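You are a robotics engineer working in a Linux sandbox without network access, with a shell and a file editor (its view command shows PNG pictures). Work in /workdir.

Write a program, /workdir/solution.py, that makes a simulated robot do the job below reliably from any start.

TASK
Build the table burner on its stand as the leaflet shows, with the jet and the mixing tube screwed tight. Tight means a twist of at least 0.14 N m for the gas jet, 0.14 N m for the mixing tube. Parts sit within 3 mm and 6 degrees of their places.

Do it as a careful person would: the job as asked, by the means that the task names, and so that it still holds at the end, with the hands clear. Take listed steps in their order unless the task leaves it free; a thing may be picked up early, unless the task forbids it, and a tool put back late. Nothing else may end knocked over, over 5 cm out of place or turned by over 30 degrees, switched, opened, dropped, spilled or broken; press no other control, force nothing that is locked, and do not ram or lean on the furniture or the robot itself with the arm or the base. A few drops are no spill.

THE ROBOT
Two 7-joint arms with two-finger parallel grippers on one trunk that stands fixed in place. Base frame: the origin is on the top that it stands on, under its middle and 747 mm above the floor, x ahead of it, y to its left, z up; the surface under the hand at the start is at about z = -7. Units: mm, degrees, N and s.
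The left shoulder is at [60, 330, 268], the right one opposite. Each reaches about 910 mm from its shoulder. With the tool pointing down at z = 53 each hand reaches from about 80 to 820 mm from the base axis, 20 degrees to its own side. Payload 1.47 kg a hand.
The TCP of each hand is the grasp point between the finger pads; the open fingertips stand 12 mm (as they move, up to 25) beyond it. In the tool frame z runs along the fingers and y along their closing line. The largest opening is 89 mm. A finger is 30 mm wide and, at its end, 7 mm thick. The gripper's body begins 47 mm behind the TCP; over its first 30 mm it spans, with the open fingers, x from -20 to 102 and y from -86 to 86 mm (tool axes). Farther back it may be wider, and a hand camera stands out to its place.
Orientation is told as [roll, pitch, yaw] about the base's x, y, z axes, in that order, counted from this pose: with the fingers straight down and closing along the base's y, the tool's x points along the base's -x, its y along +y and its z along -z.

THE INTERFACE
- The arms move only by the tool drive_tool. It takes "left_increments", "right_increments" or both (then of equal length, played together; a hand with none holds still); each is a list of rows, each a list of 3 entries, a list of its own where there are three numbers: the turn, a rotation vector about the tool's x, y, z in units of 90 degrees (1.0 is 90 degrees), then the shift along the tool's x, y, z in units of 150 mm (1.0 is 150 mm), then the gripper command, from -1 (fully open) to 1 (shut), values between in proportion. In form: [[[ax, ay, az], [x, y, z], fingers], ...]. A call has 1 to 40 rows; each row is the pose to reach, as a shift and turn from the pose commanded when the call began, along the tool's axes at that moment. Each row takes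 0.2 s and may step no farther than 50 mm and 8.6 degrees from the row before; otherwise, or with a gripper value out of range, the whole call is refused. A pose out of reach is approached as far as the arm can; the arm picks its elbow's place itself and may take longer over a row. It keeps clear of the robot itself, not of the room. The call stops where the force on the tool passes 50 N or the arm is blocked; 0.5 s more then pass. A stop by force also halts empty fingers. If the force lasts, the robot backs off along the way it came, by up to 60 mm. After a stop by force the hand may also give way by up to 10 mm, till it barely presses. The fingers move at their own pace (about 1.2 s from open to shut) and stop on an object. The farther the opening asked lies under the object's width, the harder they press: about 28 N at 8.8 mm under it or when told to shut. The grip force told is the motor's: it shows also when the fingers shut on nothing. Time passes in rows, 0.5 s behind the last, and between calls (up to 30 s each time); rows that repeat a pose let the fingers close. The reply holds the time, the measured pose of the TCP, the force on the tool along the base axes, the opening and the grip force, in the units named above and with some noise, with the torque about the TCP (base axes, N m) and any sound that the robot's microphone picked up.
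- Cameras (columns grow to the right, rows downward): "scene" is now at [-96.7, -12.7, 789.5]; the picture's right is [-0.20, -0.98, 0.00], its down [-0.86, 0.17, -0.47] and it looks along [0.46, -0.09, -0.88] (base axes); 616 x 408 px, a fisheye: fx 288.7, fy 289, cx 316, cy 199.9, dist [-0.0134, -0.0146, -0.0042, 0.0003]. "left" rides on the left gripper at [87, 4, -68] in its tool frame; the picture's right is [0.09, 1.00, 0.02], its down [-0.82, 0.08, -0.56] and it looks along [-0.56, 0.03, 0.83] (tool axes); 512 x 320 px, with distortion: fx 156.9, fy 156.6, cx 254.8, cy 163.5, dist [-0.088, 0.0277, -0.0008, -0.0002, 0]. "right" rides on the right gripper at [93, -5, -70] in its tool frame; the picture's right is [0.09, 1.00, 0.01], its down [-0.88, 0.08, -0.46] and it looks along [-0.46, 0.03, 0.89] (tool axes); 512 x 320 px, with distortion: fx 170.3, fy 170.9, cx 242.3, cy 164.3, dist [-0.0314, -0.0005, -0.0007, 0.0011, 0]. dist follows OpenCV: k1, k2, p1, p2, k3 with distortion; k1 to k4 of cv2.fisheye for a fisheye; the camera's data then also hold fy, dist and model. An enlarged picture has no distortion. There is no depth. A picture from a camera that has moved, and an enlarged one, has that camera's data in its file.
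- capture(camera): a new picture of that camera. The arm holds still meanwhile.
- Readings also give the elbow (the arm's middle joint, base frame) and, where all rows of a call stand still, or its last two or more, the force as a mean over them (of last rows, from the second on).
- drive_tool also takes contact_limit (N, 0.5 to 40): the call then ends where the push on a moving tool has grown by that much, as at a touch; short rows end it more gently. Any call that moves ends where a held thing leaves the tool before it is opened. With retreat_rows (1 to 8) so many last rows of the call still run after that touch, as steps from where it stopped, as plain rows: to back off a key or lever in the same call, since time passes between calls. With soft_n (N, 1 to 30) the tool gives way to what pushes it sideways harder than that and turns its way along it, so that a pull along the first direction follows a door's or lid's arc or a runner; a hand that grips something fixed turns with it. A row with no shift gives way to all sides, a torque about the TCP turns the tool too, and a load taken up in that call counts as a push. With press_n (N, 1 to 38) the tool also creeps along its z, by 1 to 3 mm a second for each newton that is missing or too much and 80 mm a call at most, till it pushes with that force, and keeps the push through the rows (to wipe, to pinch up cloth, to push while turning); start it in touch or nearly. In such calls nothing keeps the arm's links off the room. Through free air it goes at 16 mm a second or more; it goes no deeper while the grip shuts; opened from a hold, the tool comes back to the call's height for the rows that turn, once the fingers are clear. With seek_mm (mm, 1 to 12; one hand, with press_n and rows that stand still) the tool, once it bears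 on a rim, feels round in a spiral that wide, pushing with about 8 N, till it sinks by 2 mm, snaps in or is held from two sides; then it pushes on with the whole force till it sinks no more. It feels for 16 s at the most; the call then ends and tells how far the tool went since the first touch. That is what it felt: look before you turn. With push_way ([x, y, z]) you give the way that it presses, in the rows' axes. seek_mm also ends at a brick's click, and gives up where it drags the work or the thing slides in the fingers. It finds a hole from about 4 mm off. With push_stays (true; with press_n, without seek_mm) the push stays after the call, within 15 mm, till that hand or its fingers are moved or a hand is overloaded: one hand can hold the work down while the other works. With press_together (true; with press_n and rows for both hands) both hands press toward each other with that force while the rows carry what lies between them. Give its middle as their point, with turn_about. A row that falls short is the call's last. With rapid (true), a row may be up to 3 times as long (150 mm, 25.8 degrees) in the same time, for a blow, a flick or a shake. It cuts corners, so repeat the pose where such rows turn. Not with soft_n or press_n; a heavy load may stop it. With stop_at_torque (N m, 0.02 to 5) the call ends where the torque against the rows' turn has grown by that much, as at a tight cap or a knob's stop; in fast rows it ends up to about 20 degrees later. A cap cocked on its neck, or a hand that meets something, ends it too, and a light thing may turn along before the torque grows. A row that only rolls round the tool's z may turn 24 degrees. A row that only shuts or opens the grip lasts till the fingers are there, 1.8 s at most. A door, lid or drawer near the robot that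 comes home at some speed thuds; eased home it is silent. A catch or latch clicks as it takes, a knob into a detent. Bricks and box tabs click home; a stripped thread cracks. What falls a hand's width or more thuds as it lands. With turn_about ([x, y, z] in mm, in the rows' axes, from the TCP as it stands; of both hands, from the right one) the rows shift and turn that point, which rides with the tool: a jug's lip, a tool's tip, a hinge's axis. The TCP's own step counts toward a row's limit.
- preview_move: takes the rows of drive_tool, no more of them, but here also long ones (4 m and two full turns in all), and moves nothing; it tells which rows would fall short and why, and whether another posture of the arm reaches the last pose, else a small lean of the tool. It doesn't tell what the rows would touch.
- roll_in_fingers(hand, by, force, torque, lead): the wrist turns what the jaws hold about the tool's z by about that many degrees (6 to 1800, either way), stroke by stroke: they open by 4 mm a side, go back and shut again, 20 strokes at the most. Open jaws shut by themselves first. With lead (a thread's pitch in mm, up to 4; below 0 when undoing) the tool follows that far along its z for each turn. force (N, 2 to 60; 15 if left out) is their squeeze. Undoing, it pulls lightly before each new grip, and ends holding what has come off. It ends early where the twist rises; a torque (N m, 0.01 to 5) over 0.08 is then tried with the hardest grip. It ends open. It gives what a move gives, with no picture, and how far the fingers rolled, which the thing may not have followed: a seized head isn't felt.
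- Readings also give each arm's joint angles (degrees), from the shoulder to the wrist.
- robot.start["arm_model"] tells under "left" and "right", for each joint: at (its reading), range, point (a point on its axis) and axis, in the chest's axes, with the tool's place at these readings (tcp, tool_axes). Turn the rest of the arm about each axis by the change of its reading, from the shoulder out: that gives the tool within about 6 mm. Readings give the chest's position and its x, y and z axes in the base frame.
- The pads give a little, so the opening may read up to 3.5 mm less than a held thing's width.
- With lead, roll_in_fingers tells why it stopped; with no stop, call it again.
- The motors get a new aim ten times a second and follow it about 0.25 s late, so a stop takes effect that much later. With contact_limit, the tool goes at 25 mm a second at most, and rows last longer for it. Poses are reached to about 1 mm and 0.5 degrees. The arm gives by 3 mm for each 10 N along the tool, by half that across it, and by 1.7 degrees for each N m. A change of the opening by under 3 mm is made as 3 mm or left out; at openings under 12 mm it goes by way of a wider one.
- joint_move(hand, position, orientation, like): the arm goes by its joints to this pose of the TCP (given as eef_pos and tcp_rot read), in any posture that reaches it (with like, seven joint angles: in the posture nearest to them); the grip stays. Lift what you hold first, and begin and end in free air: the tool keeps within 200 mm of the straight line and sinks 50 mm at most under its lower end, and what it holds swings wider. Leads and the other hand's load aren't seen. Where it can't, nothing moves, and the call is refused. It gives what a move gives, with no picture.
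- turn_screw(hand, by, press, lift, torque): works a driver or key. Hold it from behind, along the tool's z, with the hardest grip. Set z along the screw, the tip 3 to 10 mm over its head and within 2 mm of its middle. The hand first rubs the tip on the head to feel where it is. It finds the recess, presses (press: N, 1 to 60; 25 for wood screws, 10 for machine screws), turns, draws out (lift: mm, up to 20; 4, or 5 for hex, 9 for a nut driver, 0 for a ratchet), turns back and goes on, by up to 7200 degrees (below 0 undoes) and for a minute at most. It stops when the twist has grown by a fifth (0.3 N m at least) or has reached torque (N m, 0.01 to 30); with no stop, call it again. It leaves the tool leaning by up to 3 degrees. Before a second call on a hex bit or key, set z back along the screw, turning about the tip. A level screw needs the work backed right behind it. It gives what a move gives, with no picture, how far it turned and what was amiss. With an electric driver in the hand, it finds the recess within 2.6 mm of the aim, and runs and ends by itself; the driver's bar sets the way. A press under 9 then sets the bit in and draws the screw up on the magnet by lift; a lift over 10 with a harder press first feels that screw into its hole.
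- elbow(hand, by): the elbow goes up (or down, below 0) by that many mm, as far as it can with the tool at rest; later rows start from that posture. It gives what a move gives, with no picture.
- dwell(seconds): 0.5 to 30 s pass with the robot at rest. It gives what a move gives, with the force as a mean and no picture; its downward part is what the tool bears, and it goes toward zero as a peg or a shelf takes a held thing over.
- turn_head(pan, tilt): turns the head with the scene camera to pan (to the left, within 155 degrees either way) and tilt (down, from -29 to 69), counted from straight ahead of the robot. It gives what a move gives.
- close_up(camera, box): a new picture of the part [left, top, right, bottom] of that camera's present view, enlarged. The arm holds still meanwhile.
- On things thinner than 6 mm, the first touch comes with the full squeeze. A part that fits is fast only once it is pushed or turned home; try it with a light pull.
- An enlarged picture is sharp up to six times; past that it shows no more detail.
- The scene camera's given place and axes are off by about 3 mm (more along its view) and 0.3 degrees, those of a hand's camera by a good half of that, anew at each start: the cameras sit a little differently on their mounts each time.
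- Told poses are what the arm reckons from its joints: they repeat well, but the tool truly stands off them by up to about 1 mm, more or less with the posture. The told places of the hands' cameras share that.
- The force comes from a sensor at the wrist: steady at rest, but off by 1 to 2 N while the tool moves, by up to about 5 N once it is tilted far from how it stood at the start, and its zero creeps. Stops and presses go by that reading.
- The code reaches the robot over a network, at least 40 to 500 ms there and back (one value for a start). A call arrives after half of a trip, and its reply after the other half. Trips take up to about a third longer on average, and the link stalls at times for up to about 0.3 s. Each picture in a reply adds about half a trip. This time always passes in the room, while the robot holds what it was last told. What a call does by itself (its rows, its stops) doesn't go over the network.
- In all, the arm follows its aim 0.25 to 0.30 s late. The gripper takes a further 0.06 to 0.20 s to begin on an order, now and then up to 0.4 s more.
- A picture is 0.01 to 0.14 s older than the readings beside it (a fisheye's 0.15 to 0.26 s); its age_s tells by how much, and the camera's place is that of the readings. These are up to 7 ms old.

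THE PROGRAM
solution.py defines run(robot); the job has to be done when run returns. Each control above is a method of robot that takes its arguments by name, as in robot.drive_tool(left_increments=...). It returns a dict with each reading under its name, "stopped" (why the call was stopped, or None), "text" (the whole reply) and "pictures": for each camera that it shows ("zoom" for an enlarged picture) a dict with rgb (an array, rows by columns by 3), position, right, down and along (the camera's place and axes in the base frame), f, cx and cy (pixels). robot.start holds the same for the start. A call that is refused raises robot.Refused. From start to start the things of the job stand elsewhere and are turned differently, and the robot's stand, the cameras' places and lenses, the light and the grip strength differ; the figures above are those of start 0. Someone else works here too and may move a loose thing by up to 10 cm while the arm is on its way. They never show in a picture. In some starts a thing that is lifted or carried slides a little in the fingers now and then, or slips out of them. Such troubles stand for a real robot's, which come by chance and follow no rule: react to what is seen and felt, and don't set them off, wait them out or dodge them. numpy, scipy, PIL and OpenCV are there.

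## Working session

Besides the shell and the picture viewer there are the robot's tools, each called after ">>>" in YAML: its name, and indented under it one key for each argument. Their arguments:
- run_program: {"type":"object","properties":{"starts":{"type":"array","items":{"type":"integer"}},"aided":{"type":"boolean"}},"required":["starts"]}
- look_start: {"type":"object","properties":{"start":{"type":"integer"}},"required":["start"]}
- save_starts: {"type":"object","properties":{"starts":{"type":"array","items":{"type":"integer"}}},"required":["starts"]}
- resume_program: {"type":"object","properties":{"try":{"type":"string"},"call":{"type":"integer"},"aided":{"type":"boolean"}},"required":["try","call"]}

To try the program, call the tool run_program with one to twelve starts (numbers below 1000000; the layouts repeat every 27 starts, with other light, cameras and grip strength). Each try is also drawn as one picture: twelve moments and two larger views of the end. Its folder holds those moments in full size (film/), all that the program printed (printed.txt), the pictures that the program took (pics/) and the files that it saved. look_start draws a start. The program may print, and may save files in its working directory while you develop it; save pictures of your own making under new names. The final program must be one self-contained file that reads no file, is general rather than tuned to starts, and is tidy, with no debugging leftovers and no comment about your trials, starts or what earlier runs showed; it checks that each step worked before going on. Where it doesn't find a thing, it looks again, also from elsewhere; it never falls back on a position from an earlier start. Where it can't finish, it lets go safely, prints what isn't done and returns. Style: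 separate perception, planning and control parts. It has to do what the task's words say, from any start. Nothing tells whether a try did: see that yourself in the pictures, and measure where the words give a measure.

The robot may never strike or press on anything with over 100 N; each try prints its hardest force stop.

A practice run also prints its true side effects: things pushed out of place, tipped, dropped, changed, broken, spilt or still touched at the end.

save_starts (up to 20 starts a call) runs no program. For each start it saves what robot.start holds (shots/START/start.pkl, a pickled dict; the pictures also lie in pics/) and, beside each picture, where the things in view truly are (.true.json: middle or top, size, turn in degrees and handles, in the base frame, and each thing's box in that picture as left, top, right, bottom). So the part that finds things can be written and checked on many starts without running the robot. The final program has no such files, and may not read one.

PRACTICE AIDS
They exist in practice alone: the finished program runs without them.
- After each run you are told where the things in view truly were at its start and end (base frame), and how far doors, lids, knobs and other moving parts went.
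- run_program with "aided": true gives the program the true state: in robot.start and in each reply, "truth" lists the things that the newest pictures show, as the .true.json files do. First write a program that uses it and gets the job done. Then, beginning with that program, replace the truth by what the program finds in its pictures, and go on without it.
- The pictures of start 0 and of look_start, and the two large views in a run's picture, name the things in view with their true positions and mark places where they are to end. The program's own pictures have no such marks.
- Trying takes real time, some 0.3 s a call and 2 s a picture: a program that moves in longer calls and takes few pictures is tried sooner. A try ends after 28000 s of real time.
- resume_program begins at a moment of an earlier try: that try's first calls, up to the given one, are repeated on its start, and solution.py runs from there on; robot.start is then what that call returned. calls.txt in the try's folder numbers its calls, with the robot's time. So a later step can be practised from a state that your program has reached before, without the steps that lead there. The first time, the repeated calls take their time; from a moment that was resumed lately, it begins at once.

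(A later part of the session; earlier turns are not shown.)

>>> run_program:
  starts: [80,81,82,83,84,85,86,87,88,89,90,91]
  aided: true

```text
start 80: the program ran to its end; ended at 684 s after 350 calls; force stops 0; side effects: none; picture: runs/020_start80/film.png
truly, at the start (base frame, mm): burner stand middle [380.0, 42.0, 19.0], turned 45.0 degrees; air shutter middle [391.0, 186.0, 13.0], turned -104.0 degrees; pierced gallery middle [496.0, 281.0, 21.0], turned -53.0 degrees; clay burner head middle [257.0, -313.0, 16.0], turned -128.0 degrees; tall mantle middle [325.0, -344.0, 29.0], turned -114.0 degrees; glass chimney middle [314.0, -177.0, 59.0], turned -51.0 degrees; gas jet middle [321.0, 211.0, 13.0], turned -111.0 degrees; mixing tube middle [373.0, 293.0, 15.0], turned -167.0 degrees; table burner parts board middle [394.0, 266.0, 3.0], turned -94.0 degrees; table burner leaflet middle [609.0, -21.0, 127.0], turned -99.0 degrees; table burner parts board middle [295.0, -253.0, 1.0], turned -101.0 degrees
truly, at the end (base frame, mm): burner stand middle [380.0, 42.0, 19.0], turned 45.0 degrees; air shutter middle [380.0, 43.0, 72.0], turned -68.0 degrees; pierced gallery middle [380.0, 43.0, 117.0], turned -83.0 degrees; tall mantle middle [381.0, 43.0, 170.0], turned -33.0 degrees; glass chimney middle [380.0, 43.0, 174.0], turned -30.0 degrees; gas jet middle [380.0, 42.0, 48.0], turned -26.0 degrees; mixing tube middle [380.0, 42.0, 83.0], turned 112.0 degrees; table burner parts board middle [394.0, 266.0, 3.0], turned -94.0 degrees; table burner parts board middle [295.0, -253.0, 1.0], turned -101.0 degrees
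[87] Setback: the gas jet has moved.
[684] The burner is built.
real 913 s, cpu 95 s, sim 684 s

start 81: the program ran to its end; ended at 726 s after 324 calls; force stops 0; side effects: none; picture: runs/020_start81/film.png
truly, at the start (base frame, mm): burner stand middle [297.0, 18.0, 21.0], turned 103.0 degrees; air shutter middle [322.0, 223.0, 14.0], turned -93.0 degrees; pierced gallery middle [430.0, 190.0, 12.0], turned -142.0 degrees; clay burner head middle [285.0, -149.0, 18.0], turned -117.0 degrees; tall mantle middle [212.0, -274.0, 31.0], turned -31.0 degrees; glass chimney middle [344.0, -182.0, 62.0], turned -96.0 degrees; gas jet middle [324.0, 278.0, 15.0], turned 174.0 degrees; mixing tube middle [168.0, 278.0, 6.0], turned 32.0 degrees; table burner leaflet middle [577.0, -22.0, 136.0], turned -95.0 degrees; table burner parts board middle [360.0, 313.0, 5.0], turned -120.0 degrees; table burner parts board middle [263.0, -242.0, 3.0], turned -91.0 degrees
truly, at the end (base frame, mm): burner stand middle [297.0, 18.0, 21.0], turned 103.0 degrees; air shutter middle [297.0, 18.0, 76.0], turned -109.0 degrees; pierced gallery middle [297.0, 18.0, 123.0], turned -171.0 degrees; clay burner head middle [297.0, 18.0, 146.0], turned -77.0 degrees; tall mantle middle [296.0, 17.0, 178.0], turned -90.0 degrees; glass chimney middle [297.0, 17.0, 182.0], turned -66.0 degrees; gas jet middle [297.0, 18.0, 51.0], turned -172.0 degrees; mixing tube middle [297.0, 18.0, 88.0], turned 161.0 degrees; table burner parts board middle [360.0, 313.0, 5.0], turned -120.0 degrees; table burner parts board middle [263.0, -242.0, 3.0], turned -91.0 degrees
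[103] Setback: the gas jet has moved.
[726] The burner is built.
real 927 s, cpu 72 s, sim 726 s

start 82: the program ran to its end; ended at 660 s after 322 calls; force stops 0; side effects: none; picture: runs/020_start82/film.png
truly, at the start (base frame, mm): burner stand middle [287.0, -107.0, 23.0], turned -163.0 degrees; air shutter middle [346.0, 78.0, 7.0], turned 0.0 degrees; pierced gallery middle [430.0, 346.0, 18.0], turned 73.0 degrees; clay burner head middle [348.0, -447.0, 20.0], turned 2.0 degrees; tall mantle middle [319.0, -373.0, 33.0], turned 175.0 degrees; glass chimney middle [407.0, -292.0, 64.0], turned 97.0 degrees; gas jet middle [273.0, 133.0, 17.0], turned -64.0 degrees; mixing tube middle [435.0, 261.0, 17.0], turned 52.0 degrees; table burner parts board middle [338.0, 219.0, 8.0], turned -90.0 degrees; table burner leaflet middle [608.0, -93.0, 127.0], turned -93.0 degrees; table burner parts board middle [334.0, -357.0, 5.0], turned -74.0 degrees
truly, at the end (base frame, mm): burner stand middle [287.0, -107.0, 23.0], turned -163.0 degrees; air shutter middle [287.0, -107.0, 77.0], turned -71.0 degrees; pierced gallery middle [287.0, -108.0, 123.0], turned -141.0 degrees; clay burner head middle [288.0, -108.0, 145.0], turned 81.0 degrees; tall mantle middle [288.0, -108.0, 176.0], turned -105.0 degrees; glass chimney middle [288.0, -107.0, 180.0], turned 137.0 degrees; gas jet middle [287.0, -107.0, 53.0], turned 140.0 degrees; mixing tube middle [287.0, -107.0, 88.0], turned -162.0 degrees; table burner parts board middle [333.0, -357.0, 5.0], turned -74.0 degrees; table burner parts board middle [338.0, 219.0, 8.0], turned -90.0 degrees
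[429] Setback: the air shutter has moved.
[660] The burner is built.
real 910 s, cpu 90 s, sim 660 s

start 83: the program ran to its end; ended at 723 s after 298 calls; force stops 0; side effects: none; picture: runs/020_start83/film.png
truly, at the start (base frame, mm): burner stand middle [277.0, -6.0, 19.0], turned -58.0 degrees; air shutter middle [232.0, 170.0, 13.0], turned -32.0 degrees; pierced gallery middle [273.0, 276.0, 21.0], turned -148.0 degrees; clay burner head middle [368.0, -276.0, 16.0], turned -160.0 degrees; tall mantle middle [272.0, -250.0, 29.0], turned -13.0 degrees; glass chimney middle [398.0, -353.0, 59.0], turned 43.0 degrees; gas jet middle [315.0, 190.0, 13.0], turned 34.0 degrees; mixing tube middle [370.0, 314.0, 15.0], turned -79.0 degrees; table burner leaflet middle [566.0, -83.0, 132.0], turned -93.0 degrees; table burner parts board middle [281.0, 262.0, 3.0], turned -89.0 degrees; table burner parts board middle [312.0, -330.0, 1.0], turned -78.0 degrees
truly, at the end (base frame, mm): burner stand middle [277.0, -6.0, 19.0], turned -58.0 degrees; air shutter middle [277.0, -5.0, 73.0], turned -76.0 degrees; pierced gallery middle [277.0, -6.0, 119.0], turned -164.0 degrees; clay burner head middle [277.0, -6.0, 141.0], turned -122.0 degrees; tall mantle middle [277.0, -7.0, 172.0], turned -142.0 degrees; glass chimney middle [278.0, -5.0, 176.0], turned 99.0 degrees; gas jet middle [277.0, -6.0, 49.0], turned 131.0 degrees; mixing tube middle [277.0, -6.0, 84.0], turned 103.0 degrees; table burner parts board middle [312.0, -330.0, 1.0], turned -78.0 degrees; table burner parts board middle [281.0, 262.0, 3.0], turned -89.0 degrees
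[723] The burner is built.
real 923 s, cpu 71 s, sim 723 s

start 84: the program ran to its end; ended at 631 s after 306 calls; force stops 0; side effects: none; picture: runs/020_start84/film.png
truly, at the start (base frame, mm): burner stand middle [372.0, -128.0, 25.0], turned -34.0 degrees; air shutter middle [286.0, 189.0, 19.0], turned -83.0 degrees; pierced gallery middle [382.0, 287.0, 27.0], turned 40.0 degrees; clay burner head middle [336.0, -381.0, 22.0], turned -95.0 degrees; tall mantle middle [278.0, -441.0, 35.0], turned -177.0 degrees; glass chimney middle [441.0, -408.0, 65.0], turned 39.0 degrees; gas jet middle [264.0, 101.0, 9.0], turned -171.0 degrees; mixing tube middle [361.0, 122.0, 19.0], turned -155.0 degrees; table burner parts board middle [363.0, -354.0, 8.0], turned -86.0 degrees; table burner leaflet middle [591.0, -21.0, 134.0], turned -77.0 degrees; table burner parts board middle [303.0, 220.0, 10.0], turned -96.0 degrees
truly, at the end (base frame, mm): burner stand middle [372.0, -128.0, 25.0], turned -34.0 degrees; air shutter middle [373.0, -128.0, 78.0], turned -52.0 degrees; pierced gallery middle [372.0, -129.0, 122.0], turned -10.0 degrees; clay burner head middle [372.0, -129.0, 144.0], turned -47.0 degrees; tall mantle middle [372.0, -128.0, 174.0], turned -85.0 degrees; glass chimney middle [372.0, -128.0, 178.0], turned 66.0 degrees; gas jet middle [372.0, -128.0, 54.0], turned 170.0 degrees; mixing tube middle [372.0, -128.0, 89.0], turned 38.0 degrees; table burner parts board middle [363.0, -354.0, 8.0], turned -86.0 degrees; table burner parts board middle [303.0, 220.0, 10.0], turned -96.0 degrees
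[630] The burner is built.
real 876 s, cpu 71 s, sim 630 s

start 85: the program ran to its end; ended at 769 s after 393 calls; force stops 0; side effects: none; picture: runs/020_start85/film.png
truly, at the start (base frame, mm): burner stand middle [265.0, -71.0, 25.0], turned 141.0 degrees; air shutter middle [273.0, 108.0, 10.0], turned 126.0 degrees; pierced gallery middle [264.0, 251.0, 27.0], turned -136.0 degrees; clay burner head middle [257.0, -309.0, 22.0], turned 81.0 degrees; tall mantle middle [272.0, -269.0, 35.0], turned -101.0 degrees; glass chimney middle [368.0, -303.0, 63.0], turned -20.0 degrees; gas jet middle [199.0, 102.0, 10.0], turned 38.0 degrees; mixing tube middle [338.0, 157.0, 20.0], turned -128.0 degrees; table burner leaflet middle [528.0, -74.0, 133.0], turned -88.0 degrees; table burner parts board middle [303.0, -328.0, 9.0], turned -80.0 degrees; table burner parts board middle [251.0, 259.0, 11.0], turned -92.0 degrees
truly, at the end (base frame, mm): burner stand middle [264.0, -71.0, 25.0], turned 140.0 degrees; air shutter middle [264.0, -70.0, 76.0], turned 116.0 degrees; pierced gallery middle [265.0, -71.0, 119.0], turned -161.0 degrees; clay burner head middle [264.0, -71.0, 139.0], turned 93.0 degrees; tall mantle middle [265.0, -71.0, 168.0], turned -67.0 degrees; glass chimney middle [265.0, -71.0, 172.0], turned 20.0 degrees; gas jet middle [264.0, -71.0, 53.0], turned -111.0 degrees; mixing tube middle [264.0, -71.0, 86.0], turned 116.0 degrees; table burner parts board middle [303.0, -328.0, 9.0], turned -80.0 degrees; table burner parts board middle [251.0, 260.0, 11.0], turned -92.0 degrees
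[111] Setback: the right hand was stopped: stopped in row 5 (right hand): the held thing left the tool; the commanded pose is now the measured one.
[378] Setback: the right hand was stopped: stopped in row 6 (right hand): the held thing left the tool; the commanded pose is now the measured one.
[769] The burner is built.
real 1003 s, cpu 93 s, sim 769 s

start 86: the program ran to its end; ended at 727 s after 363 calls; force stops 0; side effects: none; picture: runs/020_start86/film.png
truly, at the start (base frame, mm): burner stand middle [306.0, -38.0, 27.0], turned 164.0 degrees; air shutter middle [293.0, 68.0, 10.0], turned -159.0 degrees; pierced gallery middle [328.0, 285.0, 29.0], turned -101.0 degrees; clay burner head middle [385.0, -280.0, 13.0], turned -152.0 degrees; tall mantle middle [282.0, -354.0, 37.0], turned 65.0 degrees; glass chimney middle [371.0, -438.0, 68.0], turned -67.0 degrees; gas jet middle [275.0, 157.0, 21.0], turned -164.0 degrees; mixing tube middle [178.0, 171.0, 18.0], turned -178.0 degrees; table burner leaflet middle [569.0, -71.0, 136.0], turned -89.0 degrees; table burner parts board middle [294.0, 194.0, 11.0], turned -85.0 degrees; table burner parts board middle [293.0, -400.0, 9.0], turned -71.0 degrees
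truly, at the end (base frame, mm): burner stand middle [306.0, -37.0, 27.0], turned 164.0 degrees; air shutter middle [306.0, -37.0, 81.0], turned -120.0 degrees; pierced gallery middle [306.0, -37.0, 127.0], turned -101.0 degrees; clay burner head middle [306.0, -37.0, 149.0], turned -122.0 degrees; tall mantle middle [307.0, -37.0, 180.0], turned 99.0 degrees; glass chimney middle [306.0, -37.0, 184.0], turned -19.0 degrees; gas jet middle [306.0, -37.0, 57.0], turned -145.0 degrees; mixing tube middle [306.0, -37.0, 92.0], turned -120.0 degrees; table burner parts board middle [293.0, -400.0, 9.0], turned -71.0 degrees; table burner parts board middle [294.0, 194.0, 11.0], turned -85.0 degrees
[248] Setback: the right hand was stopped: stopped in row 9 (right hand): the held thing left the tool; the commanded pose is now the measured one.
[727] The burner is built.
real 979 s, cpu 105 s, sim 727 s

start 87: the program ran to its end; ended at 757 s after 409 calls; force stops 0; side effects: none; picture: runs/020_start87/film.png
truly, at the start (base frame, mm): burner stand middle [336.0, -38.0, 26.0], turned -132.0 degrees; air shutter middle [303.0, 161.0, 20.0], turned 16.0 degrees; pierced gallery middle [313.0, 330.0, 28.0], turned 20.0 degrees; clay burner head middle [379.0, -339.0, 23.0], turned 74.0 degrees; tall mantle middle [268.0, -310.0, 36.0], turned -107.0 degrees; glass chimney middle [537.0, -336.0, 24.0], turned 87.0 degrees; gas jet middle [332.0, 86.0, 10.0], turned 10.0 degrees; mixing tube middle [246.0, 114.0, 17.0], turned -79.0 degrees; table burner parts board middle [314.0, 232.0, 11.0], turned -86.0 degrees; table burner leaflet middle [601.0, -12.0, 137.0], turned -85.0 degrees; table burner parts board middle [352.0, -344.0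, 9.0], turned -89.0 degrees
truly, at the end (base frame, mm): burner stand middle [340.0, -104.0, 26.0], turned -131.0 degrees; air shutter middle [340.0, -104.0, 79.0], turned 39.0 degrees; pierced gallery middle [340.0, -104.0, 124.0], turned -20.0 degrees; clay burner head middle [341.0, -105.0, 145.0], turned 113.0 degrees; tall mantle middle [341.0, -105.0, 176.0], turned -45.0 degrees; glass chimney middle [341.0, -104.0, 180.0], turned -164.0 degrees; gas jet middle [340.0, -104.0, 55.0], turned 93.0 degrees; mixing tube middle [340.0, -104.0, 90.0], turned 129.0 degrees; table burner parts board middle [352.0, -344.0, 9.0], turned -89.0 degrees; table burner parts board middle [314.0, 232.0, 11.0], turned -86.0 degrees
[42] Setback: the left hand's camera has too few views of the stand.
[593] Setback: the tall mantle does not go in.
[757] The burner is built.
real 1099 s, cpu 105 s, sim 757 s

start 88: the program ran to its end; ended at 705 s after 314 calls; force stops 0; side effects: none; picture: runs/020_start88/film.png
truly, at the start (base frame, mm): burner stand middle [270.0, 43.0, 17.0], turned 0.0 degrees; air shutter middle [258.0, 375.0, 11.0], turned 0.0 degrees; pierced gallery middle [377.0, 377.0, 19.0], turned -134.0 degrees; clay burner head middle [356.0, -106.0, 14.0], turned -8.0 degrees; tall mantle middle [300.0, -287.0, 28.0], turned 92.0 degrees; glass chimney middle [345.0, -196.0, 57.0], turned 166.0 degrees; gas jet middle [320.0, 255.0, 1.0], turned -157.0 degrees; mixing tube middle [217.0, 331.0, 13.0], turned 59.0 degrees; table burner leaflet middle [587.0, 15.0, 113.0], turned -87.0 degrees; table burner parts board middle [303.0, 389.0, 2.0], turned -89.0 degrees; table burner parts board middle [318.0, -199.0, 0.0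], turned -87.0 degrees
truly, at the end (base frame, mm): burner stand middle [270.0, 43.0, 17.0], turned 0.0 degrees; air shutter middle [270.0, 44.0, 71.0], turned -92.0 degrees; pierced gallery middle [271.0, 43.0, 116.0], turned 176.0 degrees; clay burner head middle [271.0, 43.0, 137.0], turned -20.0 degrees; tall mantle middle [272.0, 43.0, 168.0], turned -178.0 degrees; glass chimney middle [271.0, 42.0, 172.0], turned -164.0 degrees; gas jet middle [270.0, 43.0, 47.0], turned 83.0 degrees; mixing tube middle [270.0, 43.0, 81.0], turned -92.0 degrees; table burner parts board middle [303.0, 389.0, 2.0], turned -89.0 degrees; table burner parts board middle [318.0, -199.0, 0.0], turned -87.0 degrees
[705] The burner is built.
real 914 s, cpu 82 s, sim 705 s

start 89: the program ran to its end; ended at 779 s after 321 calls; force stops 0; side effects: none; picture: runs/020_start89/film.png
truly, at the start (base frame, mm): burner stand middle [343.0, -63.0, 24.0], turned 161.0 degrees; air shutter middle [291.0, 208.0, 18.0], turned -145.0 degrees; pierced gallery middle [382.0, 337.0, 26.0], turned 19.0 degrees; clay burner head middle [455.0, -213.0, 11.0], turned 83.0 degrees; tall mantle middle [412.0, -421.0, 34.0], turned 54.0 degrees; glass chimney middle [437.0, -342.0, 62.0], turned -88.0 degrees; gas jet middle [281.0, 157.0, 19.0], turned 169.0 degrees; mixing tube middle [473.0, 291.0, 11.0], turned -142.0 degrees; table burner leaflet middle [613.0, -22.0, 135.0], turned -84.0 degrees; table burner parts board middle [321.0, 240.0, 10.0], turned -82.0 degrees; table burner parts board middle [386.0, -356.0, 8.0], turned -91.0 degrees
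truly, at the end (base frame, mm): burner stand middle [343.0, -63.0, 24.0], turned 161.0 degrees; air shutter middle [343.0, -63.0, 75.0], turned 160.0 degrees; pierced gallery middle [343.0, -63.0, 117.0], turned -22.0 degrees; clay burner head middle [344.0, -63.0, 137.0], turned 103.0 degrees; tall mantle middle [344.0, -64.0, 166.0], turned 73.0 degrees; glass chimney middle [344.0, -63.0, 170.0], turned -48.0 degrees; gas jet middle [343.0, -63.0, 52.0], turned 25.0 degrees; mixing tube middle [343.0, -63.0, 85.0], turned 161.0 degrees; table burner parts board middle [386.0, -356.0, 8.0], turned -91.0 degrees; table burner parts board middle [321.0, 240.0, 10.0], turned -82.0 degrees
[778] The burner is built.
real 1001 s, cpu 80 s, sim 778 s

start 90: the program ran to its end; ended at 779 s after 404 calls; force stops 0; side effects: none; picture: runs/020_start90/film.png
truly, at the start (base frame, mm): burner stand middle [219.0, -54.0, 17.0], turned 164.0 degrees; air shutter middle [227.0, 161.0, 11.0], turned 116.0 degrees; pierced gallery middle [304.0, 298.0, 19.0], turned 79.0 degrees; clay burner head middle [318.0, -326.0, 14.0], turned 18.0 degrees; tall mantle middle [403.0, -409.0, 27.0], turned -62.0 degrees; glass chimney middle [269.0, -483.0, 56.0], turned 154.0 degrees; gas jet middle [282.0, 148.0, 11.0], turned 75.0 degrees; mixing tube middle [356.0, 159.0, 11.0], turned -27.0 degrees; table burner leaflet middle [527.0, 8.0, 129.0], turned -84.0 degrees; table burner parts board middle [256.0, 222.0, 2.0], turned -87.0 degrees; table burner parts board middle [306.0, -408.0, 0.0], turned -82.0 degrees
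truly, at the end (base frame, mm): burner stand middle [218.0, -54.0, 17.0], turned 164.0 degrees; air shutter middle [218.0, -54.0, 70.0], turned 98.0 degrees; pierced gallery middle [218.0, -54.0, 114.0], turned 69.0 degrees; clay burner head middle [218.0, -53.0, 135.0], turned 66.0 degrees; tall mantle middle [218.0, -53.0, 165.0], turned -149.0 degrees; glass chimney middle [219.0, -53.0, 169.0], turned -16.0 degrees; gas jet middle [218.0, -54.0, 46.0], turned -156.0 degrees; mixing tube middle [218.0, -54.0, 80.0], turned -173.0 degrees; table burner parts board middle [306.0, -408.0, 0.0], turned -82.0 degrees; table burner parts board middle [256.0, 222.0, 2.0], turned -87.0 degrees
[633] Setback: the tall mantle does not go in.
[779] The burner is built.
real 1089 s, cpu 95 s, sim 779 s

start 91: the program ran to its end; ended at 652 s after 321 calls; force stops 0; side effects: none; picture: runs/020_start91/film.png
truly, at the start (base frame, mm): burner stand middle [280.0, -2.0, 25.0], turned 79.0 degrees; air shutter middle [254.0, 182.0, 18.0], turned -49.0 degrees; pierced gallery middle [399.0, 244.0, 27.0], turned -88.0 degrees; clay burner head middle [317.0, -196.0, 22.0], turned 138.0 degrees; tall mantle middle [383.0, -219.0, 35.0], turned 12.0 degrees; glass chimney middle [532.0, -299.0, 23.0], turned 92.0 degrees; gas jet middle [274.0, 234.0, 19.0], turned -117.0 degrees; mixing tube middle [292.0, 330.0, 21.0], turned -76.0 degrees; table burner leaflet middle [580.0, -19.0, 137.0], turned -87.0 degrees; table burner parts board middle [309.0, 273.0, 9.0], turned -86.0 degrees; table burner parts board middle [317.0, -297.0, 7.0], turned -84.0 degrees
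truly, at the end (base frame, mm): burner stand middle [280.0, -2.0, 25.0], turned 79.0 degrees; air shutter middle [280.0, -1.0, 80.0], turned -22.0 degrees; pierced gallery middle [280.0, -2.0, 127.0], turned -128.0 degrees; clay burner head middle [280.0, -3.0, 149.0], turned 167.0 degrees; tall mantle middle [279.0, -3.0, 181.0], turned 36.0 degrees; glass chimney middle [280.0, -2.0, 185.0], turned -2.0 degrees; gas jet middle [280.0, -2.0, 55.0], turned -72.0 degrees; mixing tube middle [280.0, -2.0, 91.0], turned 159.0 degrees; table burner parts board middle [317.0, -297.0, 7.0], turned -84.0 degrees; table burner parts board middle [309.0, 274.0, 9.0], turned -86.0 degrees
[652] The burner is built.
real 889 s, cpu 86 s, sim 652 s
```

```bash
cd /workdir/runs; for s in 87 90; do echo == $s; grep CAL 020_start$s/log.txt; awk '/GRASPS tall/,/does not go in/' 020_start$s/log.txt | sed '/does not go in/q' | grep -v "ANY\|CARRIED" | sed 's/stopped in row.*TOUCH.*/TOUCH/' | cut -c1-170 | tail -48; done
```

```text
== 87
[ 115]  CAL [ 339.82 -104.43   26.05] scale 1.0158 [ 0.86 -0.3   0.49] [0.62 0.73 0.88] miss 0.25
[ 569]  LOC70 <genexpr> tall mantle score 0.68 foot [ 339.4  -103.86  189.52] d [-0.05  1.32 -1.46] az 165 tilt 0.6 dang 0.6
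[ 569]  LOC71 <genexpr> tall mantle score 0.66 foot [ 339.35 -103.84  189.4 ] d [0.02 1.48 8.42] az 120 tilt 0.5 dang 0.3
[ 569]  INHAND [-0.51 -0.04 28.28] [  0.44   0.33 -57.3 ]
[ 569]  LOC72 inspect_mouth clay burner head score 0.71 foot [ 339.91 -105.53  133.82] d [ 0.12 -0.92  1.12] az 84 tilt 0.8 dang 0.8
[ 571]   . drive l  [340.2, -105.3, 199.9] [0.3, 0.5, 60.0] F [-0.3, 0.1, -0.7] w 29.6 18.0 
[ 571]   T tall mantle [340.0, -105.0, 198.0] tilt 1
[ 571]  LOC73 <genexpr> tall mantle score 0.65 foot [ 340.31 -104.79  171.47] d [ 0.08  0.17 -0.15] az -72 tilt 0.1 dang 0.1
[ 571]  LOC74 <genexpr> tall mantle score 0.65 foot [ 340.27 -104.81  171.27] d [0.21 0.41 9.65] az 53 tilt 0.6 dang 0.6
[ 571]  INHAND [-0.71  0.04 28.63] [ -0.12   0.22 -57.3 ]
[ 571]  LOC75 inspect_mouth clay burner head score 0.68 foot [ 340.06 -105.14  133.96] d [ 0.21 -0.65  1.26] az 111 tilt 0.3 dang 0.3
[ 573]   . drive l  [339.7, -106.1, 192.0] [0.2, -0.4, 60.0] F [0.0, 0.1, -0.7] w 29.6 17.9 
[ 573]   T tall mantle [340.0, -106.0, 190.0] tilt 0
[ 576]   . drive l {'contact_limit': 3} [340.2, -105.7, 185.2] [0.2, -0.4, 60.0] F [0.1, 0.5, 0.2] w 29.6 17.5  TOUCH
[ 576]   T tall mantle [340.0, -106.0, 183.0] tilt 0
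[ 577]   . drive l {'contact_limit': 5} [340.0, -105.7, 184.4] [0.2, -0.4, 60.0] F [0.2, 0.9, 0.3] w 29.6 17.8  TOUCH
[ 577]   T clay burner head [340.0, -105.0, 145.0] tilt 0
[ 577]   T tall mantle [340.0, -106.0, 183.0] tilt 1
[ 579]   . drive l  [339.9, -105.8, 200.2] [0.4, 0.3, 60.1] F [0.0, -0.4, -0.3] w 29.6 17.9 
[ 579]   T tall mantle [340.0, -106.0, 198.0] tilt 0
[ 579]  LOC76 <genexpr> tall mantle score 0.67 foot [ 339.83 -105.32  171.72] d [-0.33 -0.47  0.16] az -95 tilt 0.5 dang 0.8
[ 579]  LOC77 <genexpr> tall mantle score 0.66 foot [ 339.85 -105.33  171.65] d [-0.27 -0.4  10.08] az -83 tilt 0.3 dang 0.7
[ 579]  INHAND [-0.53  0.1  28.48] [  0.73   0.2  -57.3 ]
[ 579]  LOC78 inspect_mouth clay burner head score 0.71 foot [ 339.9  -105.35  133.  ] d [ 0.1  -0.85  0.3 ] az 79 tilt 0.3 dang 0.3
[ 580]   . drive l  [339.6, -105.6, 191.5] [0.1, 0.8, 60.0] F [-0.3, -0.3, -0.7] w 29.6 16.8 
[ 580]   T tall mantle [340.0, -106.0, 190.0] tilt 0
[ 583]   . drive l {'contact_limit': 3} [340.4, -105.0, 184.5] [0.1, 0.7, 60.0] F [0.1, 0.5, -0.3] w 29.6 18.2  TOUCH
[ 583]   T tall mantle [340.0, -105.0, 183.0] tilt 0
[ 585]   . drive l {'contact_limit': 5} [340.7, -105.2, 184.7] [0.1, 0.7, 60.0] F [-0.3, 0.1, -0.4] w 29.6 17.3  TOUCH
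[ 585]   T tall mantle [341.0, -105.0, 183.0] tilt 0
[ 586]   . drive l  [339.4, -105.6, 199.9] [0.1, 0.7, 60.5] F [-0.2, 0.1, -0.7] w 29.6 17.3 
[ 586]   T tall mantle [340.0, -106.0, 198.0] tilt 0
[ 586]  LOC79 <genexpr> tall mantle score 0.67 foot [ 339.76 -105.1   171.63] d [0.4  0.23 0.21] az -161 tilt 0.1 dang 0.1
[ 586]  LOC80 <genexpr> tall mantle score 0.66 foot [ 339.76 -105.09  171.65] d [ 0.38  0.21 10.23] az -139 tilt 0.2 dang 0.2
[ 586]  INHAND [-0.96 -0.12 28.26] [  0.79   0.18 -57.29]
[ 586]  LOC81 inspect_mouth clay burner head score 0.74 foot [ 339.69 -105.83  133.98] d [-0.15 -1.36  1.28] az 116 tilt 0.2 dang 0.2
[ 588]   . drive l  [339.6, -106.6, 191.0] [0.1, 0.7, 60.5] F [-0.2, 0.1, -0.6] w 29.6 17.3 
[ 588]   T tall mantle [340.0, -107.0, 189.0] tilt 0
[ 590]   . drive l {'contact_limit': 3} [340.1, -105.4, 185.0] [0.1, 0.7, 60.5] F [-0.1, 0.4, 0.0] w 29.6 17.9  TOUCH
[ 590]   T tall mantle [340.0, -106.0, 183.0] tilt 0
[ 592]   . drive l {'contact_limit': 5} [340.0, -105.9, 185.2] [0.5, 0.9, 60.6] F [0.0, 0.5, 0.3] w 29.6 17.5  TOUCH
[ 592]   T pierced gallery [340.0, -104.0, 124.0] tilt 1
[ 592]   T clay burner head [340.0, -105.0, 145.0] tilt 1
[ 592]   T tall mantle [340.0, -106.0, 183.0] tilt 1
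[ 593]   . drive l  [338.3, -106.8, 199.6] [0.0, 0.7, 60.6] F [0.1, 0.4, -0.8] w 29.6 17.5 
[ 593]   T pierced gallery [340.0, -104.0, 124.0] tilt 0
[ 593]   T clay burner head [340.0, -105.0, 145.0] tilt 0
[ 593]   T tall mantle [338.0, -107.0, 198.0] tilt 0
[ 593] P Setback: the tall mantle does not go in.
== 90
[  64]  CAL [218.72 -53.35  15.71] scale 1.0102 [ 0.1   1.5  -0.74] [ 0.38 -0.29  0.37] miss 0.60
[ 610]   T tall mantle [218.0, -55.0, 207.0] tilt 0
[ 611]   T tall mantle [219.0, -55.0, 207.0] tilt 0
[ 611]  LOC71 <genexpr> tall mantle score 0.63 foot [218.73 -55.29 179.69] d [-0.1  -1.81 -1.57] az -54 tilt 0.7 dang 0.6
[ 611]  LOC72 <genexpr> tall mantle score 0.59 foot [218.69 -55.44 179.45] d [-0.24 -2.17  8.19] az -80 tilt 1.1 dang 1.0
[ 611]  INHAND [-1.46  0.5  28.81] [ -0.4    0.29 -57.3 ]
[ 611]   T tall mantle [218.0, -55.0, 207.0] tilt 0
[ 611]  LOC73 inspect_mouth clay burner head score 0.74 foot [219.11 -52.66 122.33] d [0.38 0.7  0.55] az 149 tilt 0.1 dang 0.1
[ 613]   . drive r  [219.2, -51.2, 188.5] [0.3, -0.3, -110.0] F [1.3, -0.9, -0.5] w 29.7 18.8 
[ 613]   T tall mantle [219.0, -53.0, 187.0] tilt 0
[ 613]  LOC74 <genexpr> tall mantle score 0.59 foot [219.4  -52.99 159.6 ] d [-0.   -0.3  -0.11] az -118 tilt 0.7 dang 0.6
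[ 613]  LOC75 <genexpr> tall mantle score 0.50 foot [221.02 -54.1  159.11] d [ 0.27 -1.3   9.36] az -173 tilt 3.3 dang 3.3
[ 613]  INHAND [-1.47  0.65 28.91] [ -1.     0.2  -57.29]
[ 613]   T tall mantle [219.0, -53.0, 188.0] tilt 0
[ 613]  LOC76 inspect_mouth clay burner head score 0.70 foot [219.13 -52.81 122.03] d [0.4  0.49 0.25] az -100 tilt 0.2 dang 0.2
[ 614]   . drive r  [218.9, -50.5, 181.1] [0.6, -1.0, -110.0] F [1.1, -0.8, -0.3] w 29.7 18.8 
[ 614]   T tall mantle [218.0, -52.0, 180.0] tilt 1
[ 617]   . drive r {'contact_limit': 3} [219.4, -50.2, 173.0] [0.1, -1.2, -110.0] F [1.0, -1.0, 0.1] w 29.0 18.2  TOUCH
[ 617]   T tall mantle [220.0, -51.0, 172.0] tilt 5
[ 618]   . drive r {'contact_limit': 5} [218.9, -50.1, 172.8] [0.1, -1.2, -110.0] F [1.2, -1.3, 0.1] w 29.0 18.0  TOUCH
[ 618]   T clay burner head [218.0, -53.0, 135.0] tilt 0
[ 618]   T tall mantle [219.0, -51.0, 172.0] tilt 6
[ 620]   . drive r  [219.0, -51.4, 188.8] [0.1, -1.0, -110.1] F [1.2, -0.9, -0.7] w 29.0 17.9 
[ 620]   T tall mantle [219.0, -52.0, 188.0] tilt 5
[ 620]  LOC77 <genexpr> tall mantle score 0.61 foot [218.53 -53.82 160.34] d [0.6  1.48 0.34] az 59 tilt 4.6 dang 4.6
[ 620]  LOC78 <genexpr> tall mantle score 0.46 foot [217.62 -58.01 153.06] d [-1.22 -5.96  3.1 ] az -83 tilt 3.2 dang 3.1
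[ 620]  INHAND [-1.93  0.34 28.5 ] [  3.48   0.99 -57.19]
[ 620]   T tall mantle [219.0, -51.0, 188.0] tilt 5
[ 620]  LOC79 inspect_mouth clay burner head score 0.71 foot [219.03 -52.17 122.05] d [0.29 1.1  0.27] az -109 tilt 0.4 dang 0.4
[ 622]   . drive r  [218.0, -52.1, 181.4] [1.2, 3.8, -110.0] F [1.3, -0.9, -0.5] w 29.0 18.1 
[ 622]   T tall mantle [218.0, -52.0, 180.0] tilt 1
[ 624]   . drive r {'contact_limit': 3} [218.5, -51.6, 174.0] [1.2, 3.7, -110.0] F [1.2, -0.7, -0.4] w 29.0 17.5  TOUCH
[ 624]   T tall mantle [218.0, -52.0, 173.0] tilt 1
[ 625]   . drive r {'contact_limit': 5} [218.6, -51.4, 174.0] [1.2, 3.7, -110.0] F [0.9, -0.9, -0.5] w 29.0 18.0  TOUCH
[ 625]   T tall mantle [219.0, -52.0, 173.0] tilt 1
[ 626]   . drive r  [218.3, -52.1, 188.7] [0.7, 3.1, -110.0] F [1.2, -0.7, -0.8] w 29.0 17.6 
[ 626]   T tall mantle [218.0, -53.0, 187.0] tilt 1
[ 626]  LOC80 <genexpr> tall mantle score 0.62 foot [218.74 -52.85 159.99] d [-0.01 -0.04 -0.16] az 44 tilt 0.7 dang 0.3
[ 626]  LOC81 <genexpr> tall mantle score 0.61 foot [218.72 -52.86 159.92] d [-0.04 -0.11  9.78] az 35 tilt 0.6 dang 0.1
[ 626]  INHAND [-2.11  0.32 28.65] [  3.76   1.02 -57.17]
[ 626]  LOC82 inspect_mouth clay burner head score 0.73 foot [219.33 -51.95 122.03] d [0.56 1.32 0.25] az -121 tilt 0.4 dang 0.4
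[ 628]   . drive r  [218.4, -51.9, 180.6] [1.0, 3.8, -110.0] F [1.0, -0.9, -0.6] w 29.0 17.5 
[ 628]   T tall mantle [219.0, -52.0, 179.0] tilt 1
[ 630]   . drive r {'contact_limit': 3} [218.5, -51.9, 173.9] [1.0, 3.7, -110.0] F [1.1, -1.3, 0.1] w 29.0 17.8  TOUCH
[ 630]   T tall mantle [219.0, -52.0, 173.0] tilt 1
[ 632]   . drive r {'contact_limit': 5} [218.6, -51.8, 174.0] [1.0, 3.7, -110.0] F [1.1, -1.2, 0.0] w 29.0 17.6  TOUCH
[ 633]   . drive r  [218.7, -51.0, 188.9] [1.0, 3.8, -110.0] F [1.3, -1.0, -0.7] w 29.0 18.5 
[ 633]   T tall mantle [219.0, -51.0, 188.0] tilt 1
[ 633] P Setback: the tall mantle does not go in.
```

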